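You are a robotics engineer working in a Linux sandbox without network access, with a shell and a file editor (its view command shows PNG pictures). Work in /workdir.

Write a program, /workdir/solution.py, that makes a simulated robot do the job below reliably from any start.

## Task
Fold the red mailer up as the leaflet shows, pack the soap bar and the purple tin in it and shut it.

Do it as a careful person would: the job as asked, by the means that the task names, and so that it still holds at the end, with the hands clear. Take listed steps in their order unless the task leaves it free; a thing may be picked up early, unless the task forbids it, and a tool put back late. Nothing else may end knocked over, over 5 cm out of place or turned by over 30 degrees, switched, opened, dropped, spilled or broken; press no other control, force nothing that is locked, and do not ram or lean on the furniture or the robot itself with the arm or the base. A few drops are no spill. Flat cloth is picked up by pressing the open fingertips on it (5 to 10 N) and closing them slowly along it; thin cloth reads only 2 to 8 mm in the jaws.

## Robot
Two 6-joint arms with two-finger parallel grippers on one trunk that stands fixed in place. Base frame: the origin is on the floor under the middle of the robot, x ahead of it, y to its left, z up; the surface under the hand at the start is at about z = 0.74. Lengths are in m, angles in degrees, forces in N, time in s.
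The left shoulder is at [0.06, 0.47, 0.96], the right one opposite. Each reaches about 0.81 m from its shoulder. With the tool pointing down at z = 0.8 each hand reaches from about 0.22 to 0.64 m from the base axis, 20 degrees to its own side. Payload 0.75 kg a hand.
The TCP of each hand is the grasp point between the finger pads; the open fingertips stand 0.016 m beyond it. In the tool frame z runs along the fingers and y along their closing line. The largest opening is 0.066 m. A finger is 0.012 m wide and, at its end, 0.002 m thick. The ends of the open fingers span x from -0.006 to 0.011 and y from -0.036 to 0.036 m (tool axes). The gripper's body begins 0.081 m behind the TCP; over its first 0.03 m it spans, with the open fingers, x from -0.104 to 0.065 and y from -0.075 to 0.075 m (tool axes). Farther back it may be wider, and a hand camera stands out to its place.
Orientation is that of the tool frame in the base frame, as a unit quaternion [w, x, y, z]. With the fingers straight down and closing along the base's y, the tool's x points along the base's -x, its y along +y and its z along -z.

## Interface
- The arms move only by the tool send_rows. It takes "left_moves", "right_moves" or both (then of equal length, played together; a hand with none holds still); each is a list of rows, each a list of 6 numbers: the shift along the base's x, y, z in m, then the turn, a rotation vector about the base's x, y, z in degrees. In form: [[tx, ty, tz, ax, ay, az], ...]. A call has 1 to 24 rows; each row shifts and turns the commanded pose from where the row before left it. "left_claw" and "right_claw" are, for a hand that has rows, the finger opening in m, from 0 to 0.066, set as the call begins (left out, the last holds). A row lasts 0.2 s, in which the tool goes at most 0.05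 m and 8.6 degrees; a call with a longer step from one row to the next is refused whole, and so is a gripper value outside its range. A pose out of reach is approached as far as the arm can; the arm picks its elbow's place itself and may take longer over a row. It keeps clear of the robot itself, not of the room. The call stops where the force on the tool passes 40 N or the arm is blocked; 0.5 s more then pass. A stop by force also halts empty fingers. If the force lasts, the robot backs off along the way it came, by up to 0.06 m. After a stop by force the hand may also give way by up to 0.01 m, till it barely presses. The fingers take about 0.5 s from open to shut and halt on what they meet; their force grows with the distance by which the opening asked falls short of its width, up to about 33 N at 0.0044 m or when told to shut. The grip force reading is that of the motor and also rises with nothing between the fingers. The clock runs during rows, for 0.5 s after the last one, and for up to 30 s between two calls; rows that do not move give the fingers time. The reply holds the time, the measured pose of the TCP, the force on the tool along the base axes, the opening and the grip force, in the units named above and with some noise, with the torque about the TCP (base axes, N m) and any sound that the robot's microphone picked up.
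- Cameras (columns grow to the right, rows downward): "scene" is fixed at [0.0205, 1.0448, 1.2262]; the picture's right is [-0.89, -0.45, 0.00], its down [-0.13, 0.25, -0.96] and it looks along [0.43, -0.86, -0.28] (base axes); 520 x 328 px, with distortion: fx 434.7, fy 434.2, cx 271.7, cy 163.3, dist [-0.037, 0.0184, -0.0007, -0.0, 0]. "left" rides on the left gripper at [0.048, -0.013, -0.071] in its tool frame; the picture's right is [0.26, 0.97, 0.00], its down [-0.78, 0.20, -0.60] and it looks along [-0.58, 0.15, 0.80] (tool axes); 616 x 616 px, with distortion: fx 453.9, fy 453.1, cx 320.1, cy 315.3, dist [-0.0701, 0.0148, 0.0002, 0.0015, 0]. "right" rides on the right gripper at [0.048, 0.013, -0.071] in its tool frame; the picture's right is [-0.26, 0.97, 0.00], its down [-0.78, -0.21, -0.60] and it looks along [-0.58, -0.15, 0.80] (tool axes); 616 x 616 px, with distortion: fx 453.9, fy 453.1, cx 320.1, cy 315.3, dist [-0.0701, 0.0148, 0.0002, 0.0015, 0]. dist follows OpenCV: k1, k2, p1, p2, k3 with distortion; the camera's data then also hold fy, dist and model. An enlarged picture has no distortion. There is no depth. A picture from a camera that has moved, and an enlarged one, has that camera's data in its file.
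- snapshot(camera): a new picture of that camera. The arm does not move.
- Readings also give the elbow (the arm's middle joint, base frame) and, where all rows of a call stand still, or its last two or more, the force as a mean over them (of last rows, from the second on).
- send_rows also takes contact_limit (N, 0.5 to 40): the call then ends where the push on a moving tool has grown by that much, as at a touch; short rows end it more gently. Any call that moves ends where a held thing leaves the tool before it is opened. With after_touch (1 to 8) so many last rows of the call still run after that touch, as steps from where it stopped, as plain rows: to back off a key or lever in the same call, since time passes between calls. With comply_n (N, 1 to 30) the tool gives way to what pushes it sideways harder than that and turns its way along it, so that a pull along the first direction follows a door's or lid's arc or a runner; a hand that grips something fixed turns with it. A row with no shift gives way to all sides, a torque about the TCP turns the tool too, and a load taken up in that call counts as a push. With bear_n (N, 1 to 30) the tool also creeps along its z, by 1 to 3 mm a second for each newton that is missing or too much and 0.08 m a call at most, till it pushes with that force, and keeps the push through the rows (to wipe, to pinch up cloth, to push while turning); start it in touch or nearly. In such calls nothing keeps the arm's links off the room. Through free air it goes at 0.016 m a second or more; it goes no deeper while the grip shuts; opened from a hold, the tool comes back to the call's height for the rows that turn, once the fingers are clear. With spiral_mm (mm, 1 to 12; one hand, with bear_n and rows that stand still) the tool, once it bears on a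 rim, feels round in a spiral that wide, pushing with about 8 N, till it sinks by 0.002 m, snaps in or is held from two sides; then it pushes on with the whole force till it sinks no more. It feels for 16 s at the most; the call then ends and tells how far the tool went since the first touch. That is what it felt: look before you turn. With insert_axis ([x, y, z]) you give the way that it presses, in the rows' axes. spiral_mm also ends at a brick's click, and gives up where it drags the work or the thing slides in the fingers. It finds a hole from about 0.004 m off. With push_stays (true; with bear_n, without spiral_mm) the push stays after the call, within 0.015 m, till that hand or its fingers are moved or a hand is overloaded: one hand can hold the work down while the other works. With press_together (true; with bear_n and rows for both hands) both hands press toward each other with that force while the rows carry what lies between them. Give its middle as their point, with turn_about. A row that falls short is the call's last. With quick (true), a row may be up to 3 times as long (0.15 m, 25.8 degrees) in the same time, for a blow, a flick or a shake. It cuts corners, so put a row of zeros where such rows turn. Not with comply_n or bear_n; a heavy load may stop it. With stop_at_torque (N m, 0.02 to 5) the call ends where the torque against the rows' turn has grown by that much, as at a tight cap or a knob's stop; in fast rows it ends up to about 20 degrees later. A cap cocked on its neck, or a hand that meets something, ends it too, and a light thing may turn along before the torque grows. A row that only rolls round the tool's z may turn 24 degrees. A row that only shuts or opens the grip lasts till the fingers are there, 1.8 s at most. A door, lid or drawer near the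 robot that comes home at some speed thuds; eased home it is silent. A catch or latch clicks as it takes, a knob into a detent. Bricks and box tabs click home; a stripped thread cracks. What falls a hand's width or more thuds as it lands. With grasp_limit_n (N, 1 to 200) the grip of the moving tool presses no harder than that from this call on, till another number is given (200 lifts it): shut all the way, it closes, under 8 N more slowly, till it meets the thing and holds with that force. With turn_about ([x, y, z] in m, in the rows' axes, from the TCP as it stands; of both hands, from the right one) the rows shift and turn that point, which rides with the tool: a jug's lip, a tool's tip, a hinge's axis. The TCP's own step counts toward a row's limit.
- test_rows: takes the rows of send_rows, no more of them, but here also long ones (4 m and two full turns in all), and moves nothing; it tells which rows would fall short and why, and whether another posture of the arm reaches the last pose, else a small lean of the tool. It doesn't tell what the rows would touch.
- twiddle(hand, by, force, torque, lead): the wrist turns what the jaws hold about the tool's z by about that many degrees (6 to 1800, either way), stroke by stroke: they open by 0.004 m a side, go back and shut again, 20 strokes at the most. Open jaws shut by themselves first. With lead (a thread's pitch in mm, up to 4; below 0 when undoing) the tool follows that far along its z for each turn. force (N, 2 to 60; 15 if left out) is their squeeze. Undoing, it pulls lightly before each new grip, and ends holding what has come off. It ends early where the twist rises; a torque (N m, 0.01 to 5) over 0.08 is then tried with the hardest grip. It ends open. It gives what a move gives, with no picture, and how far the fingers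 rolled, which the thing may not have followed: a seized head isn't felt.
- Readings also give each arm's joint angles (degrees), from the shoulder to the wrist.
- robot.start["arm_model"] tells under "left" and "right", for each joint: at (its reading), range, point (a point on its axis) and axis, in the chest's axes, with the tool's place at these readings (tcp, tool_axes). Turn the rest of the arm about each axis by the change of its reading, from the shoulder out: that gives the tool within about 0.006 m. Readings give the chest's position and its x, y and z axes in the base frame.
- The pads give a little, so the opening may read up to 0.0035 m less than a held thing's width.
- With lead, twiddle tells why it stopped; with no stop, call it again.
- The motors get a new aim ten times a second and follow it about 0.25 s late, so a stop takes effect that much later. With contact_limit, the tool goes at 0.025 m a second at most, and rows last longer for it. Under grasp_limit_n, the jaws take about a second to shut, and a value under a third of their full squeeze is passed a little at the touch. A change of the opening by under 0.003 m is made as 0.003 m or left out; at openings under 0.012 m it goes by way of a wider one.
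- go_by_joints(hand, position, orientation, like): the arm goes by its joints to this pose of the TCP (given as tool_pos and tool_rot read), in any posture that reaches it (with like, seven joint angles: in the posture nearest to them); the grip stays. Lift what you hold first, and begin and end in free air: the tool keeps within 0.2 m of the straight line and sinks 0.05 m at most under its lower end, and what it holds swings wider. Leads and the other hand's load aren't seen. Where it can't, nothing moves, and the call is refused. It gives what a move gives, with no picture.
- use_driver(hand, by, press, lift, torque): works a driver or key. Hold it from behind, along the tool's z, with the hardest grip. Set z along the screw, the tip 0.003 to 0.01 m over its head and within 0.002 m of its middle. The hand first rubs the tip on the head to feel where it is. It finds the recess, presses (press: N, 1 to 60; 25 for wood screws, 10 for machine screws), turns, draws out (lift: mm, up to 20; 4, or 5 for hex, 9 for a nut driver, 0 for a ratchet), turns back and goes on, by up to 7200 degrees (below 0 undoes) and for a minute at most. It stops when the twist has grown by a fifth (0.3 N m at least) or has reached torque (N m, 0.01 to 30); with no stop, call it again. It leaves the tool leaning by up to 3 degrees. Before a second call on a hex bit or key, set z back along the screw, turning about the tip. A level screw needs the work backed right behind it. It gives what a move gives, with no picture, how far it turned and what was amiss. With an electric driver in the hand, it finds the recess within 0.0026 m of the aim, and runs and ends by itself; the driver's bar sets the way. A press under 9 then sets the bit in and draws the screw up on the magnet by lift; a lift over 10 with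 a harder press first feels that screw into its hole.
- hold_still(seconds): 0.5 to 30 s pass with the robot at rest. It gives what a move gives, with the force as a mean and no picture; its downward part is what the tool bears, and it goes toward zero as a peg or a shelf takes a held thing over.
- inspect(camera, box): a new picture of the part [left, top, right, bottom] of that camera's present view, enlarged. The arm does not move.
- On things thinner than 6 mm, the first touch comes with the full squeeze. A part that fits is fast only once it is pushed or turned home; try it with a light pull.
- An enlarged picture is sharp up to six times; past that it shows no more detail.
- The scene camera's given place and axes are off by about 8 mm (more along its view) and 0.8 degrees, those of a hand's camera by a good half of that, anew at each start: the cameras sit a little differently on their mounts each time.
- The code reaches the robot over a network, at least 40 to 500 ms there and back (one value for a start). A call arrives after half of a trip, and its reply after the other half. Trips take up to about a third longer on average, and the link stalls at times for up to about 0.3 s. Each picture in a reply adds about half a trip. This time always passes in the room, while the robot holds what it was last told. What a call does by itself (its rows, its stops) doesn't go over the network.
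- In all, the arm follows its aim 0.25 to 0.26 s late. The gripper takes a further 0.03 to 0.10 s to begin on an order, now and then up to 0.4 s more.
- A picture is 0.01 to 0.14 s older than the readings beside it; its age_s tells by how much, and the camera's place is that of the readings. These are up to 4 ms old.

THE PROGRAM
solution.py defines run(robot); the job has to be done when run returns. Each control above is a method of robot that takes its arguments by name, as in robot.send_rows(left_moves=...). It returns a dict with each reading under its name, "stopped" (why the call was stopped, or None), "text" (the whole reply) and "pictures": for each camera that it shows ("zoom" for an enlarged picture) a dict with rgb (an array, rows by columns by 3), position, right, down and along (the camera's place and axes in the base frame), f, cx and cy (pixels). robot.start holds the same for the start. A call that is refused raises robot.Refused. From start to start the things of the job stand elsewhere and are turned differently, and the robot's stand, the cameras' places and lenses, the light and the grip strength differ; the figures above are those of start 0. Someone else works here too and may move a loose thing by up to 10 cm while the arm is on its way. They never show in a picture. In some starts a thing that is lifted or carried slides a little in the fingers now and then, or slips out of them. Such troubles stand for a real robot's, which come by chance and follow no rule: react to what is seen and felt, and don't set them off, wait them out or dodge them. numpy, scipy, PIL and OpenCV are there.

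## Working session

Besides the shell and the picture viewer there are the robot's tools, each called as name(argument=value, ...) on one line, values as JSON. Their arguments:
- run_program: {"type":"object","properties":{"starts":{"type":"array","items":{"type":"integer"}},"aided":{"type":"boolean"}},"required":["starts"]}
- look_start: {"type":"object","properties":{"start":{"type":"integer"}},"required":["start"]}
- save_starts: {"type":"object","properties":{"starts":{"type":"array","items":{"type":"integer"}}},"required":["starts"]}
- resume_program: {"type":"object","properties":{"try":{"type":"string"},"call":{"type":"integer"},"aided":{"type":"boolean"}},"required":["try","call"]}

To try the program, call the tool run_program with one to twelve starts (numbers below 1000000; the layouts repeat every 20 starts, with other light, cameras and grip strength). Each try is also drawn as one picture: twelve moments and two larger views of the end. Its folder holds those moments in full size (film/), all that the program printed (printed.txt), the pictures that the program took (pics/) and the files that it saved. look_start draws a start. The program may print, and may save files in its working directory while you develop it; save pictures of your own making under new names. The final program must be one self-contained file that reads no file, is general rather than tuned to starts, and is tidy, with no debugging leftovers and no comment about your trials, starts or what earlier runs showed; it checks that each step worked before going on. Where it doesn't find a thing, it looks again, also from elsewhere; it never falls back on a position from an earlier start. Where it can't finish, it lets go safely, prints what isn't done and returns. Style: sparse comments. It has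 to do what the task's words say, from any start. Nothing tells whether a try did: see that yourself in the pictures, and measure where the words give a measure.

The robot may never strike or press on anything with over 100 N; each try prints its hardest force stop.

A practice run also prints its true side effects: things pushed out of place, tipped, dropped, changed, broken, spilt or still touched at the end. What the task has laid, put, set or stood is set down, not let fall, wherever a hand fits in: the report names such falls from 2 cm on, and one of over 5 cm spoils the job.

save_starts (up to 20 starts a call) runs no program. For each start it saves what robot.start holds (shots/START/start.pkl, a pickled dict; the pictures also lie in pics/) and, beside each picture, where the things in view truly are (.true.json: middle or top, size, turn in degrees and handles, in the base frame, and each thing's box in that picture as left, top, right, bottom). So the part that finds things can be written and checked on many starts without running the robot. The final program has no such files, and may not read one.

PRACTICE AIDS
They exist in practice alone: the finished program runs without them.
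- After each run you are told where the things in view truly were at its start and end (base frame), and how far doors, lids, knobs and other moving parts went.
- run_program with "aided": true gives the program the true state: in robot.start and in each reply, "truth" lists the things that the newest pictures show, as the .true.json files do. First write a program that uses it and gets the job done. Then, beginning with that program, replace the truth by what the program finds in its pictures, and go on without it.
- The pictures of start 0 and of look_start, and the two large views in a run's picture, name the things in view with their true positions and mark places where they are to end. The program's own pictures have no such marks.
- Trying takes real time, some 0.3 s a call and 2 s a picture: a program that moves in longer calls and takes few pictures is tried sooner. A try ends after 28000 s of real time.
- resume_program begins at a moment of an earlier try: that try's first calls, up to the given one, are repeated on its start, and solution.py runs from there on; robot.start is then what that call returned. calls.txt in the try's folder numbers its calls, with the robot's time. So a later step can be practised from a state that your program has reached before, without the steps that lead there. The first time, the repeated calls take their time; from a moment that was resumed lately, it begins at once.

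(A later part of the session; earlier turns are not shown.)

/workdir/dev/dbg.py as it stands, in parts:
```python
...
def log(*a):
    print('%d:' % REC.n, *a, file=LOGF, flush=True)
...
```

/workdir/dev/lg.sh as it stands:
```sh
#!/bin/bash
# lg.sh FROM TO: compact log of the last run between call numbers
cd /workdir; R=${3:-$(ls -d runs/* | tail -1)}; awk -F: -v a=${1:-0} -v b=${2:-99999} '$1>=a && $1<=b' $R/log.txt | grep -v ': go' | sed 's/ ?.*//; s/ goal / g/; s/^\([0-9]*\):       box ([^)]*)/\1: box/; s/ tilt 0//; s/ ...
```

run_program(starts=[3,4,7,8,9,15,17,18], aided=true)

```text
start 3: the program ran to its end; ended at 2036 s after 1050 calls; force stops 0; side effects: none; picture: runs/054_start3/film.png
truly, at the start (base frame, m): red mailer middle [0.376, 0.051, 0.741], turned -110.0 degrees; soap bar middle [0.585, 0.167, 0.749], turned 161.0 degrees; red mailer inside top [0.379, 0.049, 0.743], turned -110.0 degrees; purple tin middle [0.526, -0.19, 0.749], turned -16.0 degrees; red mailer right inner wall middle [0.316, -0.116, 0.741], turned to 0.0 degrees (shut 90.0, open 0.0); red mailer right back ear middle [0.414, -0.078, 0.741], turned to 0.0 degrees (shut 90.0, open 0.0); red mailer right wall top middle [0.326, -0.087, 0.741], turned to 0.0 degrees (shut 90.0, open 0.0); red mailer right outer wall middle [0.336, -0.058, 0.741], turned to -0.0 degrees (shut 90.0, open 0.0); red mailer right lid wing middle [0.496, -0.095, 0.741], turned to 0.0 degrees (shut 90.0, open 0.0); red mailer right front ear middle [0.263, -0.024, 0.741], turned to -0.0 degrees (shut 90.0, open 0.0); red mailer back wall middle [0.452, 0.023, 0.741], turned to -0.0 degrees (shut 90.0, open 0.0); red mailer lid middle [0.528, -0.004, 0.741], turned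 to -0.0 degrees (shut 90.0, open 0.0); red mailer front wall middle [0.299, 0.078, 0.741], turned to 0.0 degrees (shut 90.0, open 0.0); red mailer tuck flap middle [0.599, -0.03, 0.741], turned to -0.0 degrees (shut 90.0, open 0.0); pink salt slab middle [0.42, -0.436, 0.753], turned -94.0 degrees; red mailer left back ear middle [0.488, 0.126, 0.741], turned to 0.0 degrees (shut 90.0, open 0.0)
truly, at the end (base frame, m): red mailer middle [0.369, 0.004, 0.741], turned -97.0 degrees; soap bar middle [0.377, 0.034, 0.752], turned 173.0 degrees; red mailer inside top [0.373, 0.003, 0.743], turned -97.0 degrees; purple tin middle [0.601, -0.296, 0.749], turned 31.0 degrees; red mailer right lid wing middle [0.412, -0.099, 0.85], turned to 0.3 degrees (shut 90.0, open 0.0); red mailer left lid wing middle [0.436, 0.093, 0.85], turned to 0.1 degrees (shut 90.0, open 0.0); red mailer right wall top middle [0.358, -0.081, 0.797], turned to 80.1 degrees (shut 90.0, open 0.0); red mailer left wall top middle [0.38, 0.089, 0.797], turned to 80.4 degrees (shut 90.0, open 0.0); red mailer right outer wall middle [0.358, -0.084, 0.769], turned to 89.6 degrees (shut 90.0, open 0.0); red mailer left front ear middle [0.349, 0.092, 0.768], turned to 89.5 degrees (shut 90.0, open 0.0); red mailer right inner wall middle [0.359, -0.077, 0.771], turned to 99.1 degrees (shut 90.0, open 0.0); red mailer left outer wall middle [0.38, 0.092, 0.769], turned to 89.6 degrees (shut 90.0, open 0.0); red mailer right back ear middle [0.389, -0.084, 0.768], turned to 89.5 degrees (shut 90.0, open 0.0); red mailer left inner wall middle [0.379, 0.085, 0.771], turned to 98.7 degrees (shut 90.0, open 0.0); red mailer left back ear middle [0.41, 0.085, 0.768], turned to 89.5 degrees (shut 90.0,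 open 0.0); orange salt slab middle [0.33, -0.434, 0.753], turned -94.0 degrees
truly, parts that move: red mailer right inner wall turns from 90 (shut) to 0 (open) degrees: 0 at the start, 0 to 100.3 on the way, 99.1 at the end; red mailer right back ear turns from 90 (shut) to 0 (open) degrees: 0 at the start, -29.5 to 153.7 on the way, 89.5 at the end; red mailer right wall top turns from 90 (shut) to 0 (open) degrees: 0 at the start, -0.1 to 92.2 on the way, 80.1 at the end; red mailer right outer wall turns from 90 (shut) to 0 (open) degrees: -0 at the start, -0 to 90.6 on the way, 89.6 at the end; red mailer right lid wing turns from 90 (shut) to 0 (open) degrees: 0 at the start, -22.8 to 64.4 on the way, 0.3 at the end; red mailer right front ear turns from 90 (shut) to 0 (open) degrees: -0 at the start, -13.3 to 158 on the way, 89.5 at the end; red mailer back wall turns from 90 (shut) to 0 (open) degrees: -0 at the start, -0 to 148.7 on the way, 89.3 at the end; red mailer lid turns from 90 (shut) to 0 (open) degrees: -0 at the start, -0.7 to 6.2 on the way, -0.3 at the end

start 4: the program ran to its end; ended at 1063 s after 596 calls; force stops 3, the hardest at 52 N; side effects: none; picture: runs/054_start4/film.png
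truly, at the start (base frame, m): red mailer middle [0.371, -0.06, 0.741], turned -70.0 degrees; soap bar middle [0.618, 0.249, 0.749], turned 118.0 degrees; red mailer inside top [0.375, -0.058, 0.743], turned -70.0 degrees; purple tin middle [0.638, -0.231, 0.749], turned 177.0 degrees; frosted glass tube middle [0.32, -0.64, 0.799], turned -90.0 degrees; bulb block middle [0.32, -0.71, 0.751], turned -90.0 degrees; red switch middle [0.485, -0.735, 0.773], turned to -12.0 degrees (shut -12.0, open 12.0); brass heat plate middle [0.32, -0.86, 0.744], turned -90.0 degrees; salt peak middle [0.32, -0.554, 0.768], turned -90.0 degrees; wooden lamp foot middle [0.485, -0.665, 0.767], turned -90.0 degrees; orange salt slab middle [0.33, -0.434, 0.753], turned -94.0 degrees; pink salt slab middle [0.42, -0.436, 0.753], turned -94.0 degrees
truly, at the end (base frame, m): red mailer middle [0.354, 0.065, 0.741], turned -137.0 degrees; soap bar middle [0.618, 0.249, 0.749], turned 118.0 degrees; red mailer inside top [0.357, 0.062, 0.743], turned -137.0 degrees; purple tin middle [0.638, -0.231, 0.749], turned 177.0 degrees; red mailer left wall top middle [0.417, 0.123, 0.796], turned to 93.6 degrees (shut 90.0, open 0.0); red mailer left front ear middle [0.395, 0.146, 0.768], turned to 89.4 degrees (shut 90.0, open 0.0); red mailer left lid wing middle [0.463, 0.09, 0.85], turned to 1.1 degrees (shut 90.0, open 0.0); red mailer front wall middle [0.317, 0.105, 0.769], turned to 88.0 degrees (shut 90.0, open 0.0); red mailer left outer wall middle [0.419, 0.125, 0.769], turned to 89.5 degrees (shut 90.0, open 0.0); red mailer left inner wall middle [0.414, 0.12, 0.769], turned to 85.6 degrees (shut 90.0, open 0.0); red mailer right lid wing middle [0.322, -0.043, 0.85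], turned to -1.4 degrees (shut 90.0, open 0.0); red mailer tuck flap middle [0.393, 0.023, 0.925], turned to 1.0 degrees (shut 90.0, open 0.0); red mailer lid middle [0.393, 0.024, 0.849], turned to 0.7 degrees (shut 90.0, open 0.0); orange salt slab middle [0.33, -0.434, 0.753], turned -94.0 degrees; red mailer right front ear middle [0.272, 0.03, 0.768], turned to 93.2 degrees (shut 90.0, open 0.0); red mailer back wall middle [0.392, 0.025, 0.769], turned to 88.6 degrees (shut 90.0, open 0.0)
truly, parts that move: red switch turns from -12 (shut) to 12 (open) degrees: -12 at the start, -12 to -12 on the way, -12 at the end; red mailer right front ear turns from 90 (shut) to 0 (open) degrees: -0 at the start, -14.4 to 158 on the way, 93.2 at the end; red mailer right inner wall turns from 90 (shut) to 0 (open) degrees: 0 at the start, -0.1 to 2.7 on the way, -0.1 at the end; red mailer right wall top turns from 90 (shut) to 0 (open) degrees: 0 at the start, -0.3 to 1.6 on the way, -0.3 at the end; red mailer right outer wall turns from 90 (shut) to 0 (open) degrees: -0 at the start, -5.7 to 3.8 on the way, -0.2 at the end; red mailer left inner wall turns from 90 (shut) to 0 (open) degrees: 0 at the start, 0 to 110.4 on the way, 85.6 at the end; red mailer front wall turns from 90 (shut) to 0 (open) degrees: 0 at the start, 0 to 141.6 on the way, 88 at the end; red mailer left wall top turns from 90 (shut) to 0 (open) degrees: 0 at the start, -0.1 to 95 on the way, 93.6 at the end

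start 7: the program ran to its end; ended at 347 s after 247 calls; force stops 0; side effects: none; picture: runs/054_start7/film.png
truly, at the start (base frame, m): red mailer middle [0.359, 0.054, 0.741], turned -85.0 degrees; soap bar middle [0.621, 0.291, 0.749], turned -164.0 degrees; red mailer inside top [0.363, 0.055, 0.743], turned -85.0 degrees; purple tin middle [0.501, -0.124, 0.749], turned -51.0 degrees; red mailer right wall top middle [0.371, -0.092, 0.741], turned to 0.0 degrees (shut 90.0, open 0.0); red mailer right inner wall middle [0.374, -0.122, 0.741], turned to 0.0 degrees (shut 90.0, open 0.0); red mailer right outer wall middle [0.369, -0.061, 0.741], turned to -0.0 degrees (shut 90.0, open 0.0); red mailer right front ear middle [0.288, -0.061, 0.741], turned to -0.0 degrees (shut 90.0, open 0.0); red mailer right back ear middle [0.448, -0.047, 0.741], turned to 0.0 degrees (shut 90.0, open 0.0); red mailer front wall middle [0.278, 0.047, 0.741], turned to 0.0 degrees (shut 90.0, open 0.0); red mailer back wall middle [0.44, 0.061, 0.741], turned to -0.0 degrees (shut 90.0, open 0.0); red mailer right lid wing middle [0.529, -0.029, 0.741], turned to 0.0 degrees (shut 90.0, open 0.0); orange salt slab middle [0.33, -0.334, 0.753], turned -94.0 degrees; pink salt slab middle [0.42, -0.336, 0.753], turned -94.0 degrees; red mailer lid middle [0.52, 0.068, 0.741], turned to -0.0 degrees (shut 90.0, open 0.0); red mailer left front ear middle [0.27, 0.156, 0.741], turned to -0.0 degrees (shut 90.0, open 0.0)
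truly, at the end (base frame, m): red mailer middle [0.383, 0.029, 0.742], turned -94.0 degrees; soap bar middle [0.621, 0.291, 0.749], turned -164.0 degrees; red mailer inside top [0.387, 0.029, 0.743], turned -94.0 degrees; purple tin middle [0.638, -0.221, 0.749], turned 0.0 degrees; red mailer left front ear middle [0.332, 0.141, 0.767], turned to -5.4 degrees (shut 90.0, open 0.0); orange salt slab middle [0.33, -0.334, 0.753], turned -94.0 degrees; red mailer left inner wall middle [0.395, 0.206, 0.742], turned to 0.1 degrees (shut 90.0, open 0.0); red mailer left wall top middle [0.393, 0.176, 0.742], turned to -0.1 degrees (shut 90.0, open 0.0); pink salt slab middle [0.42, -0.336, 0.753], turned -94.0 degrees; red mailer right inner wall middle [0.371, -0.148, 0.742], turned to 0.1 degrees (shut 90.0, open 0.0); red mailer left outer wall middle [0.391, 0.145, 0.742], turned to 0.0 degrees (shut 90.0, open 0.0); red mailer right wall top middle [0.373, -0.117, 0.742], turned to -0.0 degrees (shut 90.0, open 0.0); red mailer right front ear middle [0.318, -0.075, 0.767], turned to -5.4 degrees (shut 90.0, open 0.0); red salt slab middle [0.515, -0.336, 0.753], turned -86.0 degrees; red mailer right outer wall middle [0.376, -0.087, 0.742], turned to 0.0 degrees (shut 90.0, open 0.0); red mailer left back ear middle [0.47, 0.132, 0.742], turned to 0.1 degrees (shut 90.0, open 0.0)
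truly, parts that move: red mailer right wall top turns from 90 (shut) to 0 (open) degrees: 0 at the start, -0.1 to 0 on the way, -0 at the end; red mailer right inner wall turns from 90 (shut) to 0 (open) degrees: 0 at the start, 0 to 0.1 on the way, 0.1 at the end; red mailer right outer wall turns from 90 (shut) to 0 (open) degrees: -0 at the start, -0 to 0.2 on the way, 0 at the end; red mailer right front ear turns from 90 (shut) to 0 (open) degrees: -0 at the start, -17.8 to -0 on the way, -5.4 at the end; red mailer right back ear turns from 90 (shut) to 0 (open) degrees: 0 at the start, 0 to 0 on the way, 0 at the end; red mailer front wall turns from 90 (shut) to 0 (open) degrees: 0 at the start, 0 to 142.7 on the way, 84.8 at the end; red mailer back wall turns from 90 (shut) to 0 (open) degrees: -0 at the start, -0 to -0 on the way, -0 at the end; red mailer right lid wing turns from 90 (shut) to 0 (open) degrees: 0 at the start, 0 to 0.1 on the way, 0.1 at the end

start 8: the program ran to its end; ended at 1526 s after 876 calls; force stops 0; side effects: none; picture: runs/054_start8/film.png
truly, at the start (base frame, m): red mailer middle [0.391, 0.03, 0.741], turned -13.0 degrees; soap bar middle [0.584, 0.214, 0.749], turned -113.0 degrees; red mailer inside top [0.391, 0.034, 0.743], turned -13.0 degrees; purple tin middle [0.572, -0.252, 0.749], turned 140.0 degrees; red mailer left back ear middle [0.302, 0.132, 0.741], turned to 0.0 degrees (shut 90.0, open 0.0); red mailer back wall middle [0.409, 0.109, 0.741], turned to -0.0 degrees (shut 90.0, open 0.0); red mailer left outer wall middle [0.277, 0.055, 0.741], turned to -0.0 degrees (shut 90.0, open 0.0); red mailer left lid wing middle [0.332, 0.209, 0.741], turned to 0.0 degrees (shut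 90.0, open 0.0); red mailer lid middle [0.426, 0.187, 0.741], turned to -0.0 degrees (shut 90.0, open 0.0); frosted glass tube middle [0.32, -0.64, 0.799], turned -90.0 degrees; red mailer left front ear middle [0.267, -0.024, 0.741], turned to -0.0 degrees (shut 90.0, open 0.0); red mailer front wall middle [0.373, -0.049, 0.741], turned to 0.0 degrees (shut 90.0, open 0.0); red mailer tuck flap middle [0.443, 0.262, 0.741], turned to -0.0 degrees (shut 90.0, open 0.0); red mailer right back ear middle [0.514, 0.084, 0.741], turned to 0.0 degrees (shut 90.0, open 0.0); red mailer right lid wing middle [0.521, 0.167, 0.741], turned to 0.0 degrees (shut 90.0, open 0.0); bulb block middle [0.32, -0.71, 0.751], turned -90.0 degrees
truly, at the end (base frame, m): red mailer middle [0.359, -0.011, 0.741], turned -102.0 degrees; red mailer right wall top middle [0.342, -0.095, 0.797], turned to 81.4 degrees (shut 90.0, open 0.0); red mailer left wall top middle [0.377, 0.072, 0.797], turned to 79.7 degrees (shut 90.0, open 0.0); red mailer right outer wall middle [0.341, -0.098, 0.769], turned to 89.6 degrees (shut 90.0, open 0.0); red mailer right inner wall middle [0.343, -0.091, 0.771], turned to 97.8 degrees (shut 90.0, open 0.0); red mailer right lid wing middle [0.344, -0.086, 0.774], turned to 91.4 degrees (shut 90.0, open 0.0); red mailer left outer wall middle [0.377, 0.075, 0.769], turned to 89.6 degrees (shut 90.0, open 0.0); red mailer left inner wall middle [0.376, 0.068, 0.771], turned to 99.4 degrees (shut 90.0, open 0.0); red mailer left lid wing middle [0.376, 0.063, 0.774], turned to 91.4 degrees (shut 90.0, open 0.0); orange salt slab middle [0.33, -0.434, 0.753], turned -94.0 degrees; pink salt slab middle [0.42, -0.436, 0.753], turned -94.0 degrees; red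 mailer lid middle [0.36, -0.012, 0.794], turned to 91.3 degrees (shut 90.0, open 0.0); red mailer back wall middle [0.412, -0.022, 0.769], turned to 91.1 degrees (shut 90.0, open 0.0); red mailer front wall middle [0.306, 0.0, 0.769], turned to 89.4 degrees (shut 90.0, open 0.0); red mailer tuck flap middle [0.309, -0.001, 0.768], turned to 88.2 degrees (shut 90.0, open 0.0); red salt slab middle [0.515, -0.436, 0.753], turned -86.0 degrees
truly, parts that move: red mailer left back ear turns from 90 (shut) to 0 (open) degrees: 0 at the start, -27.8 to 151.6 on the way, 89.5 at the end; red mailer back wall turns from 90 (shut) to 0 (open) degrees: -0 at the start, -0.1 to 147.8 on the way, 91.1 at the end; red mailer left outer wall turns from 90 (shut) to 0 (open) degrees: -0 at the start, -0.1 to 90.8 on the way, 89.6 at the end; red mailer left lid wing turns from 90 (shut) to 0 (open) degrees: 0 at the start, -0.8 to 156.9 on the way, 91.4 at the end; red mailer lid turns from 90 (shut) to 0 (open) degrees: -0 at the start, -5.5 to 91.5 on the way, 91.3 at the end; red mailer left front ear turns from 90 (shut) to 0 (open) degrees: -0 at the start, -27.9 to 167.6 on the way, 89.5 at the end; red mailer front wall turns from 90 (shut) to 0 (open) degrees: 0 at the start, 0 to 146.5 on the way, 89.4 at the end; red mailer tuck flap turns from 90 (shut) to 0 (open) degrees: -0 at the start, -0 to 136.1 on the way, 88.2 at the end

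start 9: the program ran to its end; ended at 829 s after 542 calls; force stops 0; side effects: none; picture: runs/054_start9/film.png
truly, at the start (base frame, m): red mailer middle [0.305, -0.104, 0.741], turned -104.0 degrees; soap bar middle [0.49, 0.1, 0.749], turned 6.0 degrees; red mailer inside top [0.309, -0.105, 0.743], turned -104.0 degrees; purple tin middle [0.442, -0.364, 0.749], turned -94.0 degrees; red mailer left front ear middle [0.253, 0.02, 0.741], turned to -0.0 degrees (shut 90.0, open 0.0); red mailer left wall top middle [0.34, 0.038, 0.741], turned to 0.0 degrees (shut 90.0, open 0.0); red mailer left outer wall middle [0.333, 0.008, 0.741], turned to -0.0 degrees (shut 90.0, open 0.0); red mailer left inner wall middle [0.347, 0.068, 0.741], turned to 0.0 degrees (shut 90.0, open 0.0); red mailer right inner wall middle [0.263, -0.276, 0.741], turned to 0.0 degrees (shut 90.0, open 0.0); red mailer right back ear middle [0.357, -0.229, 0.741], turned to 0.0 degrees (shut 90.0, open 0.0); red mailer right wall top middle [0.27, -0.247, 0.741], turned to 0.0 degrees (shut 90.0, open 0.0); red mailer left back ear middle [0.409, -0.018, 0.741], turned to 0.0 degrees (shut 90.0, open 0.0); red mailer front wall middle [0.226, -0.085, 0.741], turned to 0.0 degrees (shut 90.0, open 0.0); red mailer right outer wall middle [0.277, -0.217, 0.741], turned to -0.0 degrees (shut 90.0, open 0.0); red mailer right lid wing middle [0.439, -0.237, 0.741], turned to 0.0 degrees (shut 90.0, open 0.0); pink salt slab middle [0.37, -0.536, 0.753], turned -94.0 degrees
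truly, at the end (base frame, m): red mailer middle [0.359, -0.014, 0.741], turned -91.0 degrees; soap bar middle [0.606, 0.171, 0.749], turned 0.0 degrees; red mailer inside top [0.363, -0.014, 0.743], turned -91.0 degrees; purple tin middle [0.442, -0.364, 0.749], turned -94.0 degrees; red mailer right lid wing middle [0.423, -0.113, 0.849], turned to -0.0 degrees (shut 90.0, open 0.0); red mailer right inner wall middle [0.355, -0.191, 0.742], turned to -0.0 degrees (shut 90.0, open 0.0); red mailer left lid wing middle [0.427, 0.081, 0.849], turned to 0.1 degrees (shut 90.0, open 0.0); red mailer right wall top middle [0.356, -0.161, 0.742], turned to 0.3 degrees (shut 90.0, open 0.0); red mailer right front ear middle [0.324, -0.097, 0.77], turned to 92.4 degrees (shut 90.0, open 0.0); red mailer left wall top middle [0.361, 0.071, 0.797], turned to 74.6 degrees (shut 90.0, open 0.0); red mailer right outer wall middle [0.357, -0.13, 0.742], turned to 0.1 degrees (shut 90.0, open 0.0); red mailer right back ear middle [0.391, -0.1, 0.77], turned to 90.3 degrees (shut 90.0, open 0.0); red mailer left front ear middle [0.327, 0.072, 0.77], turned to 89.4 degrees (shut 90.0, open 0.0); red mailer left outer wall middle [0.361, 0.074, 0.769], turned to 89.6 degrees (shut 90.0, open 0.0); red mailer left inner wall middle [0.361, 0.067, 0.771], turned to 104.4 degrees (shut 90.0, open 0.0); red mailer left back ear middle [0.394, 0.07, 0.77], turned to 89.5 degrees (shut 90.0, open 0.0)
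truly, parts that move: red mailer left front ear turns from 90 (shut) to 0 (open) degrees: -0 at the start, -4.2 to 159.4 on the way, 89.4 at the end; red mailer left wall top turns from 90 (shut) to 0 (open) degrees: 0 at the start, -0.1 to 80.1 on the way, 74.6 at the end; red mailer left outer wall turns from 90 (shut) to 0 (open) degrees: -0 at the start, -0.1 to 91.3 on the way, 89.6 at the end; red mailer left inner wall turns from 90 (shut) to 0 (open) degrees: 0 at the start, 0 to 110.8 on the way, 104.4 at the end; red mailer right inner wall turns from 90 (shut) to 0 (open) degrees: 0 at the start, 0 to 0 on the way, -0 at the end; red mailer right back ear turns from 90 (shut) to 0 (open) degrees: 0 at the start, -27.8 to 153.6 on the way, 90.3 at the end; red mailer right wall top turns from 90 (shut) to 0 (open) degrees: 0 at the start, 0 to 0.4 on the way, 0.3 at the end; red mailer left back ear turns from 90 (shut) to 0 (open) degrees: 0 at the start, -27.8 to 154.1 on the way, 89.5 at the end

start 15: the program ran to its end; ended at 1761 s after 1055 calls; force stops 0; side effects: none; picture: runs/054_start15/film.png
truly, at the start (base frame, m): red mailer middle [0.398, 0.083, 0.741], turned -166.0 degrees; soap bar middle [0.543, 0.237, 0.749], turned -7.0 degrees; red mailer inside top [0.399, 0.079, 0.743], turned -166.0 degrees; purple tin middle [0.567, -0.255, 0.749], turned 10.0 degrees; red switch middle [0.485, -0.735, 0.773], turned to -12.0 degrees (shut -12.0, open 12.0); wooden lamp foot middle [0.485, -0.665, 0.767], turned -90.0 degrees; frosted glass tube middle [0.32, -0.64, 0.799], turned -90.0 degrees; brass heat plate middle [0.32, -0.86, 0.744], turned -90.0 degrees; salt peak middle [0.32, -0.554, 0.768], turned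 -90.0 degrees; red mailer front wall middle [0.379, 0.162, 0.741], turned to 0.0 degrees (shut 90.0, open 0.0); red mailer right front ear middle [0.274, 0.136, 0.741], turned to -0.0 degrees (shut 90.0, open 0.0); red mailer left front ear middle [0.485, 0.187, 0.741], turned to -0.0 degrees (shut 90.0, open 0.0); pink salt slab middle [0.42, -0.436, 0.753], turned -94.0 degrees; red mailer right outer wall middle [0.286, 0.056, 0.741], turned to -0.0 degrees (shut 90.0, open 0.0); red mailer left outer wall middle [0.511, 0.11, 0.741], turned to -0.0 degrees (shut 90.0, open 0.0); red salt slab middle [0.515, -0.436, 0.753], turned -86.0 degrees
truly, at the end (base frame, m): red mailer middle [0.369, -0.002, 0.741], turned -97.0 degrees; soap bar middle [0.376, 0.027, 0.752], turned -8.0 degrees; red mailer inside top [0.373, -0.003, 0.743], turned -97.0 degrees; purple tin middle [0.604, -0.304, 0.749], turned 30.0 degrees; red mailer right lid wing middle [0.412, -0.106, 0.85], turned to 0.1 degrees (shut 90.0, open 0.0); red mailer left lid wing middle [0.437, 0.087, 0.85], turned to 0.1 degrees (shut 90.0, open 0.0); red mailer right wall top middle [0.358, -0.087, 0.797], turned to 81.2 degrees (shut 90.0, open 0.0); red mailer left wall top middle [0.38, 0.082, 0.797], turned to 80.5 degrees (shut 90.0, open 0.0); red mailer right outer wall middle [0.357, -0.09, 0.769], turned to 89.5 degrees (shut 90.0, open 0.0); red mailer left front ear middle [0.35, 0.086, 0.768], turned to 89.5 degrees (shut 90.0, open 0.0); red mailer right inner wall middle [0.358, -0.083, 0.771], turned to 98.0 degrees (shut 90.0, open 0.0); red mailer right back ear middle [0.388, -0.09, 0.768], turned to 89.5 degrees (shut 90.0, open 0.0); red mailer left outer wall middle [0.38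, 0.086, 0.769], turned to 89.6 degrees (shut 90.0, open 0.0); red mailer left inner wall middle [0.38, 0.079, 0.771], turned to 98.7 degrees (shut 90.0, open 0.0); red mailer left back ear middle [0.411, 0.078, 0.768], turned to 89.5 degrees (shut 90.0, open 0.0); red mailer tuck flap middle [0.426, -0.01, 0.925], turned to 0.1 degrees (shut 90.0, open 0.0)
truly, parts that move: red switch turns from -12 (shut) to 12 (open) degrees: -12 at the start, -12 to -12 on the way, -12 at the end; red mailer front wall turns from 90 (shut) to 0 (open) degrees: 0 at the start, 0 to 140.6 on the way, 89.3 at the end; red mailer right front ear turns from 90 (shut) to 0 (open) degrees: -0 at the start, -12.4 to 155.5 on the way, 89.5 at the end; red mailer left front ear turns from 90 (shut) to 0 (open) degrees: -0 at the start, -12.4 to 161 on the way, 89.5 at the end; red mailer right outer wall turns from 90 (shut) to 0 (open) degrees: -0 at the start, -0 to 90.5 on the way, 89.5 at the end; red mailer left outer wall turns from 90 (shut) to 0 (open) degrees: -0 at the start, -0.1 to 91.2 on the way, 89.6 at the end; red mailer right lid wing turns from 90 (shut) to 0 (open) degrees: 0 at the start, -23.3 to 56.4 on the way, 0.1 at the end; red mailer tuck flap turns from 90 (shut) to 0 (open) degrees: -0 at the start, -0 to 0.1 on the way, 0.1 at the end

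start 17: the program ran to its end; ended at 1255 s after 767 calls; force stops 1, the hardest at 48 N; side effects: gift box left side is still touched; gift box left inner is still touched; picture: runs/054_start17/film.png
truly, at the start (base frame, m): red mailer middle [0.328, -0.151, 0.741], turned -86.0 degrees; soap bar middle [0.391, 0.175, 0.749], turned 20.0 degrees; red mailer inside top [0.332, -0.151, 0.743], turned -86.0 degrees; purple tin middle [0.538, -0.287, 0.749], turned -130.0 degrees; red mailer left wall top middle [0.318, -0.004, 0.741], turned to 0.0 degrees (shut 90.0, open 0.0); red mailer left inner wall middle [0.316, 0.026, 0.741], turned to 0.0 degrees (shut 90.0, open 0.0); red mailer left outer wall middle [0.32, -0.035, 0.741], turned to -0.0 degrees (shut 90.0, open 0.0); red mailer left back ear middle [0.401, -0.037, 0.741], turned to 0.0 degrees (shut 90.0, open 0.0); red mailer left front ear middle [0.241, -0.048, 0.741], turned to -0.0 degrees (shut 90.0, open 0.0); red mailer left lid wing middle [0.483, -0.043, 0.741], turned to 0.0 degrees (shut 90.0, open 0.0); red mailer back wall middle [0.41, -0.145, 0.741], turned to -0.0 degrees (shut 90.0, open 0.0); red mailer front wall middle [0.247, -0.157, 0.741], turned to 0.0 degrees (shut 90.0, open 0.0); red mailer lid middle [0.489, -0.14, 0.741], turned to -0.0 degrees (shut 90.0, open 0.0); red mailer right wall top middle [0.339, -0.297, 0.741], turned to 0.0 degrees (shut 90.0, open 0.0); red mailer right outer wall middle [0.336, -0.267, 0.741], turned to -0.0 degrees (shut 90.0, open 0.0); red mailer right inner wall middle [0.341, -0.328, 0.741], turned to 0.0 degrees (shut 90.0, open 0.0)
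truly, at the end (base frame, m): red mailer middle [0.369, -0.002, 0.747], turned -96.0 degrees; soap bar middle [0.38, 0.024, 0.758], turned -7.0 degrees; red mailer inside top [0.373, -0.003, 0.748], turned -96.0 degrees; purple tin middle [0.373, -0.035, 0.756], turned 173.0 degrees; red mailer left front ear middle [0.349, 0.085, 0.777], turned to 89.5 degrees (shut 90.0, open 0.0); red mailer left wall top middle [0.381, 0.081, 0.804], turned to 79.6 degrees (shut 90.0, open 0.0); red mailer left inner wall middle [0.379, 0.078, 0.778], turned to 100.7 degrees (shut 90.0, open 0.0); red mailer left outer wall middle [0.38, 0.085, 0.777], turned to 89.7 degrees (shut 90.0, open 0.0); red mailer front wall middle [0.317, 0.003, 0.778], turned to 89.5 degrees (shut 90.0, open 0.0); red mailer left lid wing middle [0.441, 0.085, 0.853], turned to 0.1 degrees (shut 90.0, open 0.0); red mailer back wall middle [0.424, -0.009, 0.771], turned to 89.7 degrees (shut 90.0, open 0.0); red mailer lid middle [0.431, -0.011, 0.85], turned to -1.5 degrees (shut 90.0, open 0.0); red mailer tuck flap middle [0.418, -0.011, 0.918], turned to 55.1 degrees (shut 90.0, open 0.0); red mailer right inner wall middle [0.362, -0.084, 0.774], turned to 99.0 degrees (shut 90.0, open 0.0); red mailer right wall top middle [0.363, -0.089, 0.801], turned to 80.1 degrees (shut 90.0, open 0.0); red mailer right outer wall middle [0.361, -0.091, 0.773], turned to 89.6 degrees (shut 90.0, open 0.0)
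truly, parts that move: red mailer left wall top turns from 90 (shut) to 0 (open) degrees: 0 at the start, -0.1 to 90.1 on the way, 79.6 at the end; red mailer left inner wall turns from 90 (shut) to 0 (open) degrees: 0 at the start, 0 to 104.7 on the way, 100.7 at the end; red mailer left outer wall turns from 90 (shut) to 0 (open) degrees: -0 at the start, -0.1 to 92 on the way, 89.7 at the end; red mailer left back ear turns from 90 (shut) to 0 (open) degrees: 0 at the start, -22.9 to 153.2 on the way, 89.5 at the end; red mailer left front ear turns from 90 (shut) to 0 (open) degrees: -0 at the start, -9.4 to 160 on the way, 89.5 at the end; red mailer left lid wing turns from 90 (shut) to 0 (open) degrees: 0 at the start, 0 to 0.1 on the way, 0.1 at the end; red mailer back wall turns from 90 (shut) to 0 (open) degrees: -0 at the start, -0 to 146.1 on the way, 89.7 at the end; red mailer front wall turns from 90 (shut) to 0 (open) degrees: 0 at the start, 0 to 139.3 on the way, 89.5 at the end

start 18: the program ran to its end; ended at 529 s after 336 calls; force stops 0; side effects: none; picture: runs/054_start18/film.png
truly, at the start (base frame, m): red mailer middle [0.416, 0.046, 0.741], turned 145.0 degrees; soap bar middle [0.582, 0.265, 0.749], turned -155.0 degrees; red mailer inside top [0.413, 0.043, 0.743], turned 145.0 degrees; purple tin middle [0.538, -0.18, 0.749], turned -173.0 degrees; red mailer lid middle [0.324, -0.087, 0.741], turned to -0.0 degrees (shut 90.0, open 0.0); red mailer back wall middle [0.369, -0.021, 0.741], turned to -0.0 degrees (shut 90.0, open 0.0); red mailer left lid wing middle [0.403, -0.142, 0.741], turned to 0.0 degrees (shut 90.0, open 0.0); red mailer tuck flap middle [0.281, -0.149, 0.741], turned to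 -0.0 degrees (shut 90.0, open 0.0); red mailer left back ear middle [0.459, -0.081, 0.741], turned to 0.0 degrees (shut 90.0, open 0.0); red mailer right lid wing middle [0.244, -0.032, 0.741], turned to 0.0 degrees (shut 90.0, open 0.0); red mailer right back ear middle [0.281, 0.042, 0.741], turned to 0.0 degrees (shut 90.0, open 0.0); red mailer right front ear middle [0.372, 0.174, 0.741], turned to -0.0 degrees (shut 90.0, open 0.0); red mailer left outer wall middle [0.511, -0.02, 0.741], turned to -0.0 degrees (shut 90.0, open 0.0); red mailer left wall top middle [0.537, -0.037, 0.741], turned to 0.0 degrees (shut 90.0, open 0.0); red mailer right outer wall middle [0.32, 0.112, 0.741], turned to -0.0 degrees (shut 90.0, open 0.0); red mailer right wall top middle [0.295, 0.13, 0.741], turned to 0.0 degrees (shut 90.0, open 0.0)
truly, at the end (base frame, m): red mailer middle [0.375, 0.033, 0.742], turned -93.0 degrees; soap bar middle [0.582, 0.265, 0.749], turned -155.0 degrees; red mailer inside top [0.379, 0.033, 0.743], turned -93.0 degrees; purple tin middle [0.634, -0.218, 0.749], turned 180.0 degrees; red mailer left front ear middle [0.32, 0.144, 0.767], turned to -17.5 degrees (shut 90.0, open 0.0); red mailer left inner wall middle [0.385, 0.21, 0.742], turned to 0.0 degrees (shut 90.0, open 0.0); orange salt slab middle [0.33, -0.334, 0.753], turned -94.0 degrees; pink salt slab middle [0.42, -0.336, 0.753], turned -94.0 degrees; red mailer left wall top middle [0.384, 0.18, 0.742], turned to -0.0 degrees (shut 90.0, open 0.0); red mailer left outer wall middle [0.382, 0.149, 0.742], turned to 0.0 degrees (shut 90.0, open 0.0); red mailer right inner wall middle [0.365, -0.144, 0.742], turned to 0.0 degrees (shut 90.0, open 0.0); red salt slab middle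 [0.515, -0.336, 0.753], turned -86.0 degrees; red mailer right wall top middle [0.367, -0.113, 0.742], turned to -0.0 degrees (shut 90.0, open 0.0); red mailer left back ear middle [0.461, 0.137, 0.742], turned to 0.1 degrees (shut 90.0, open 0.0); salt peak middle [0.32, -0.454, 0.768], turned -90.0 degrees; red mailer right front ear middle [0.308, -0.07, 0.767], turned to -17.5 degrees (shut 90.0, open 0.0)
truly, parts that move: red mailer lid turns from 90 (shut) to 0 (open) degrees: -0 at the start, -0 to -0 on the way, 0 at the end; red mailer back wall turns from 90 (shut) to 0 (open) degrees: -0 at the start, -0 to 0.1 on the way, -0 at the end; red mailer left lid wing turns from 90 (shut) to 0 (open) degrees: 0 at the start, 0 to 0.2 on the way, 0.2 at the end; red mailer tuck flap turns from 90 (shut) to 0 (open) degrees: -0 at the start, -0 to 0.1 on the way, 0.1 at the end; red mailer left back ear turns from 90 (shut) to 0 (open) degrees: 0 at the start, 0 to 0.1 on the way, 0.1 at the end; red mailer right lid wing turns from 90 (shut) to 0 (open) degrees: 0 at the start, 0 to 0.1 on the way, 0.1 at the end; red mailer right back ear turns from 90 (shut) to 0 (open) degrees: 0 at the start, 0 to 0.1 on the way, 0.1 at the end; red mailer right front ear turns from 90 (shut) to 0 (open) degrees: -0 at the start, -35.5 to 0.1 on the way, -17.5 at the end
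```

```bash
cd /workdir; cat > dev/sm.sh <<'E'
#!/bin/bash
# sm.sh RUN: per start, the repeated steps, troubles and the end
for d in /workdir/runs/$1_*; do echo "== $(basename $d) $(grep '====' $d/log.txt | tail -1 | sed 's/==== //')"
grep -E 'STEP.* [0-9]$|TROUBLE|^[^ ]*(Error|Trouble|Stopped)|: slide|: aside' $d/log.txt | sed -E 's/^([0-9]+): (slide|aside).*/\1 \2/; s/: STEP / /; s/ the / /g; s/<run_path>.//' | cut -c1-${W:-90} | tr '\n' ';'; echo; done
E
chmod +x dev/sm.sh; dev/sm.sh 054
```

```text
== 054_start15 662: ck 18 pack the soap bar t=986 cpu=32
51 aside;80 aside;98 slide;123 slide;151 slide;254 raise right wing 1;749: TROUBLE purple tin could not be picked up;756 pack purple tin 1;852: TROUBLE purple tin could not be picked up;859 pack purple tin 2;947: TROUBLE purple tin could not be picked up;954 pack purple tin 3;1048: TROUBLE purple tin could not be picked up;Trouble: could not pack purple tin;
== 054_start17 703: ck 21 crease the right wing t=1126 cpu=42
88 aside;120 aside;131 slide;150: TROUBLE stopped in row 3 (right hand): force on tool passed its limit at 48 N (the re;157 slide;718 fold right wing 1;733 fold right wing 2;751 fold right wing 3;Trouble: could not fold right wing;
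== 054_start18 256: ck 2 fold the front wall t=399 cpu=19
50 aside;59 slide;85 slide;109 slide;153 slide;173 raise front wall 1;227 fold front wall 1;268: TROUBLE right hand cannot reach [ 0.5 -0.1  0.8];275 raise right wing 1;288: TROUBLE right hand cannot reach [ 0.5 -0.1  0.8];295 raise right wing 2;311: TROUBLE right hand cannot reach [ 0.5 -0.1  0.8];318 raise right wing 3;329: TROUBLE right hand cannot reach [ 0.5 -0.1  0.8];Trouble: could not raise right wing;
== 054_start3 647: ck 18 pack the soap bar t=1146 cpu=32
56 aside;84 aside;99 slide;143 raise front wall 1;161 raise front wall 2;233 raise right wing 1;735: TROUBLE purple tin could not be picked up;742 pack purple tin 1;838: TROUBLE purple tin could not be picked up;845 pack purple tin 2;941: TROUBLE purple tin could not be picked up;948 pack purple tin 3;1043: TROUBLE purple tin could not be picked up;Trouble: could not pack purple tin;
== 054_start4 397: ck 13 stand the left wall t=724 cpu=21
38 slide;90 raise front wall 1;105 raise front wall 2;424: TROUBLE stopped in row 2 (left hand): force on tool passed its limit at 52 N (the rea;430 slide;434: TROUBLE stopped in row 4 (left hand): force on tool passed its limit at 40 N (the rea;440 slide;446: TROUBLE mailer has moved;452 slide;458: TROUBLE mailer has moved;464 slide;468: TROUBLE stopped in row 7 (left hand): force on tool passed its limit at 40 N (the rea;474 slide;498 slide;504: TROUBLE mailer has moved;510 slide;516: TROUBLE mailer has moved;522 slide;528: TROUBLE mailer has moved;534 slide;541: TROUBLE mailer has moved;547 slide;553: TROUBLE mailer has moved;559 slide;565: TROUBLE mailer has moved;571 slide;577: TROUBLE mailer has moved;583 slide;590: TROUBLE mailer has moved;Trouble: could not lock left wall;
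== 054_start7 158: ck 2 fold the front wall t=217 cpu=15
50 aside;61 slide;113 raise front wall 1;174: TROUBLE right hand cannot reach [ 0.5 -0.1  0.8];181 raise right wing 1;194: TROUBLE right hand cannot reach [ 0.5 -0.1  0.8];201 raise right wing 2;217: TROUBLE right hand cannot reach [ 0.5 -0.1  0.8];224 raise right wing 3;240: TROUBLE right hand cannot reach [ 0.5 -0.1  0.8];Trouble: could not raise right wing;
== 054_start8 876: ck 26 shut the lid t=1525 cpu=40
51 aside;73 aside;86 slide;115 slide;147 slide;196 raise front wall 1;240 fold front wall 1;769 fold right wing 1;
== 054_start9 400: ck 13 stand the left wall t=616 cpu=24
60 aside;72 slide;429 lock left wall 1;467 lock left wall 2;506 lock left wall 3;Trouble: could not lock left wall;
```

```bash
cd /workdir
echo START3; W=125 dev/lg.sh 122 180 runs/054_start3 | grep -vE 'glance|over|off'; echo; W=125 dev/lg.sh 212 250 runs/054_start3 | grep -vE 'glance|over|off'; echo START4;  W=125 dev/lg.sh 66 122 runs/054_start4 | grep -vE 'glance|over|off'
```

```text
START3
132: down r (-114.8 22.4 3.2) e(-0 -4 0) F(2 3 -0) w66 
133: in r (-72.7 19.2 10.3) e(35 -7 8) F(-1 -3 2) w66 
134: at 6 r (-74.6 22.2 14.6) e(32 -4 6) F(-0 -3 -2) w66 
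135: at 16 r (-75.1 21.9 15.7) e(29 -4 -2) F(0 1 -2) w66 
136: at 28 r (-73.1 21.3 16.0) e(27 -5 -12) F(2 5 -3) w66 
137: at 42 r (-72.3 15.2 16.9) e(21 -11 -21) F(0 -1 -2) w66 box (0 -1) -0.1 
138: box (0 -1) -0.1 
143: LOOK 0.63 (0.370 -0.002) -6.1 err (0 -1) -0.2 F=1
143: STEP raise the front wall 1
150: down r (-113.8 24.8 3.3) e(1 -1 0) F(2 7 3) w65 box (0 -1) -0.2 
151: in r (-106.3 23.1 5.8) e(1 -3 4) F(-17 -8 0) w66 box (1 -1) -0.4 F=2 
152: at 6 r (-105.6 23.6 9.7) e(1 -2 1) F(-15 -9 -1) w66 box (1 -0) -0.6 F=6 
153: at 16 r (-74.9 20.0 18.2) e(30 -6 0) F(0 1 -3) w66 box (2 -0) -0.4 F=0 
154: at 28 r (-74.6 18.2 19.3) e(26 -8 -9) F(0 2 -2) w66 box (2 -0) -0.4 
155: at 42 r (-72.6 15.0 21.6) e(20 -11 -17) F(-0 -0 -2) w66 box (2 -0) -0.4 
156: box (2 -0) -0.4 
161: LOOK 0.63 (0.371 -0.002) -6.2 err (0 -0) -0.3 F=1
161: STEP raise the front wall 2
167: down r (-115.3 24.8 3.3) e(-1 -1 0) F(3 10 2) w65 
168: in r (-106.2 23.3 5.6) e(1 -3 3) F(-19 -11 2) w66 box (1 0) -0.7 F=3 
169: at 6 r (-105.1 24.4 8.9) e(1 -2 0) F(-15 -9 -2) w66 box (2 1) -0.7 F=6 
170: at 16 r (-104.9 24.3 9.7) e(-0 -2 -8) F(-13 -1 -2) w66 box (2 1) -0.7 
171: at 28 r (-99.6 22.3 24.8) e(1 -4 -3) F(-11 -2 -2) w66 box (3 0) 0.0 F=24 
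172: at 42 r (-92.3 22.2 37.5) e(1 -4 -1) F(-12 -3 2) w66 box (3 0) 0.0 F=39 
173: box (3 0) -0.1 F=42
178: LOOK 0.65 (0.374 -0.002) -6.0 err (0 -0) -0.2 F=21/19
178: ==== ck 1 raise the front wall t=298 cpu=17
178: STEP fold the front wall 

219: down r (160.2 -131.2 1.1) e(-2 -3 -0) F(-4 -2 4) w65 
220: in r (159.3 -121.9 1.3) e(-3 -1 1) F(-9 -18 11) w66 box (1 -1) -0.2 
221: at 7 r (164.9 -119.8 9.9) e(3 -0 4) F(5 -7 -0) w66 box (3 -3) 1.0 rW=11 
222: at 20 r (165.7 -118.3 14.9) e(4 -1 -1) F(2 -7 -2) w66 box (4 -3) 1.4 rW=18 
223: at 35 r (164.2 -117.2 19.6) e(2 -5 -6) F(-3 -11 2) w66 box (4 -3) 1.4 rW=22 
224: at 52 r (152.4 -90.6 33.9) e(-10 13 -1) F(-6 -6 -0) w66 box (4 -3) 1.4 rW=5 
225: box (4 -3) 1.4 
233: LOOK 0.68 (0.377 -0.005) -3.5 err (0 -1) -0.5 F=93/84 rW=6
233: STEP raise the right wing 1
248: down r (161.1 -130.6 1.0) e(-1 -3 -0) F(6 6 10) w65 box (1 -0) -0.1 
249: in r (160.0 -122.3 1.4) e(-2 -1 1) F(-8 -16 9) w66 box (1 -1) -0.3 
250: at 7 r (164.5 -119.7 10.4) e(3 -0 4) F(-2 -11 -1) w66 box (3 -3) 1.0 rW=17 
START4
79: down r (-115.4 23.7 3.2) e(-1 -2 1) F(0 5 3) w66 
80: in r (-108.8 23.3 3.1) e(-1 -3 1) F(-21 -13 2) w66 box (1 1) -0.3 
81: at 6 r (-107.5 23.9 7.9) e(-1 -2 -1) F(-16 -9 -2) w66 box (2 1) -0.6 F=5 
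82: at 16 r (-107.1 24.0 9.2) e(-3 -2 -9) F(-14 -2 -2) w66 box (2 1) -0.6 F=6 
83: at 28 r (-71.1 18.3 31.8) e(29 -8 4) F(-1 -0 -3) w66 box (3 1) -0.0 F=0 
84: at 42 r (-73.0 17.2 29.6) e(20 -9 -9) F(0 -1 -1) w66 box (3 1) -0.0 
85: box (3 1) -0.0 
90: LOOK 0.75 (0.368 -0.006) -4.7 err (-0 0) -0.0 F=1
90: STEP raise the front wall 1
94: down r (-115.1 25.0 3.0) e(-1 -1 0) F(3 2 2) w66 
95: in r (-109.3 23.7 3.6) e(-2 -2 2) F(-18 -9 2) w66 
96: at 6 r (-108.0 24.6 7.3) e(-2 -1 -1) F(-17 -8 -1) w66 box (1 1) -0.2 F=4 
97: at 16 r (-107.6 24.2 10.4) e(-3 -2 -7) F(-15 -2 -3) w66 box (1 1) -0.2 F=7 
98: at 28 r (-73.1 16.8 28.5) e(27 -9 1) F(0 -1 -2) w66 box (2 0) 0.1 F=1 
99: at 42 r (-74.0 16.1 29.6) e(19 -10 -8) F(-1 -2 -2) w66 box (2 0) 0.1 
100: box (2 0) 0.2 
105: LOOK 0.74 (0.370 -0.006) -4.5 err (-0 0) -0.3 F=3
105: STEP raise the front wall 2
112: down r (-114.8 24.4 2.9) e(-0 -2 0) F(1 3 3) w66 
113: in r (-108.0 23.4 3.3) e(-1 -3 1) F(-19 -11 1) w66 box (1 1) 0.2 
114: at 6 r (-106.7 24.3 7.8) e(-0 -2 -1) F(-16 -7 -2) w66 box (2 1) -0.0 F=6 
115: at 16 r (-106.4 24.3 10.9) e(-2 -2 -7) F(-14 -1 -3) w66 box (2 1) -0.0 F=9 
116: at 28 r (-102.2 22.6 22.7) e(-2 -3 -5) F(-15 -3 -3) w66 box (4 1) 0.6 F=21 
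117: at 42 r (-91.1 22.6 40.6) e(2 -3 3) F(-13 -5 2) w66 box (4 1) 0.6 F=44 
118: box (4 1) 0.6 F=51
```

```bash
cd /workdir; for d in runs/053_* runs/054_*; do echo $d; awk '/STEP raise the front/{p=1} /STEP fold the front/{p=0} p' $d/log.txt | grep -E ': (over|down|in|at 6|at 16|at 28|at 42) ' | sed -E 's/^[0-9]+: over.*\| r /over /; s/^[0-9]+: //; s/ r \(/(/; s/ w6[0-9.]+//; s/ box \([^)]*\) -?[0-9.]+//' | awk '/^over/{printf "\n"} /^(over|down|in)/{printf "%s ", $0} /^at/{printf "%s ", $NF}' | sed -E 's/\(-?[0-9.]+ -?[0-9.]+ (-?[0-9.]+)\) e/ w\1 e/g; s/  +/ /g' | cut -c1-190; echo; done | grep -v '^$'
```

```text
runs/053_start0
over w10 e(0 0 -0) F(-0 1 1) down w3.1 e(-1 -2 0) F(-0 -2 -0) in w4.2 e(-0 -3 2) F(-18 -9 2) F=2 F=5 F=24 F=44 
runs/053_start2
over w13 e(1 2 3) F(-2 -6 -1) down w-0.8 e(-1 -1 -0) F(1 1 15) in w-0.6 e(0 1 1) F(-17 -9 13) F=5 F=7 F=24 F=46 
runs/054_start15
over w9 e(-0 0 -1) F(1 2 -2) down w0.7 e(-2 -2 0) F(2 3 16) in w0.4 e(-2 -1 1) F(-20 -11 12) F=3 F=12 F=24 F=46 
runs/054_start17
over w9 e(-1 1 -1) F(3 6 -2) down w-1.0 e(-2 -3 -0) F(-3 -7 15) in w-0.9 e(-1 -3 1) F(-20 -12 14) F=4 F=7 F=22 F=44 
runs/054_start18
over w9 e(-0 -0 -1) F(-0 0 1) down w1.8 e(-0 -1 0) F(1 6 10) in w1.4 e(-2 -0 1) F(-17 -4 14) F=14 F=8 F=10 0) 
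over w9 e(0 -1 -1) F(2 5 -1) down w1.5 e(0 -1 0) F(0 -0 5) in w1.3 e(1 -1 1) F(-19 -14 13) F=16 F=28 F=40 F=44 
runs/054_start3
over w8 e(0 0 -2) F(1 2 -2) down w3.2 e(-0 -4 0) F(2 3 -0) in w10.3 e(35 -7 8) F(-1 -3 2) -2) -2) -3) -2) 
over w9 e(1 1 -1) F(3 6 -2) down w3.3 e(1 -1 0) F(2 7 3) in w5.8 e(1 -3 4) F(-17 -8 0) F=2 F=6 F=0 -2) -2) 
over w9 e(0 0 -1) F(1 3 -2) down w3.3 e(-1 -1 0) F(3 10 2) in w5.6 e(1 -3 3) F(-19 -11 2) F=3 F=6 -2) F=24 F=39 
runs/054_start4
over w9 e(0 1 -1) F(3 7 -2) down w3.2 e(-1 -2 1) F(0 5 3) in w3.1 e(-1 -3 1) F(-21 -13 2) F=5 F=6 F=0 -1) 
over w10 e(0 -1 -0) F(1 1 1) down w3.0 e(-1 -1 0) F(3 2 2) in w3.6 e(-2 -2 2) F(-18 -9 2) F=4 F=7 F=1 -2) 
over w11 e(1 1 1) F(1 4 -2) down w2.9 e(-0 -2 0) F(1 3 3) in w3.3 e(-1 -3 1) F(-19 -11 1) F=6 F=9 F=21 F=44 
runs/054_start7
over w11 e(1 2 1) F(2 5 -2) down w1.7 e(0 -0 0) F(3 4 12) in w1.8 e(-2 -0 1) F(-18 -10 12) F=5 F=9 F=20 F=6 
over w11 e(-0 1 1) F(0 2 -1) down w1.8 e(-0 -1 0) F(-2 -3 7) in w1.6 e(-1 -1 1) F(-20 -12 12) F=12 F=20 F=32 F=39 
runs/054_start8
over w9 e(0 -1 -1) F(1 3 -2) down w-1.2 e(-0 -2 -0) F(-1 -6 16) in w-0.9 e(2 -1 1) F(-18 -7 11) F=4 F=11 F=26 F=33 
over w10 e(-0 -1 -0) F(1 1 2) down w-1.0 e(-1 -3 0) F(-0 -7 18) in w-0.9 e(6 -1 1) F(-15 -11 12) F=22 F=32 F=39 F=47 
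runs/054_start9
over w11 e(1 1 1) F(1 3 -2) down w1.2 e(1 -1 0) F(1 5 13) in w1.1 e(0 -0 1) F(-18 -11 10) F=4 F=7 F=23 F=44 
```

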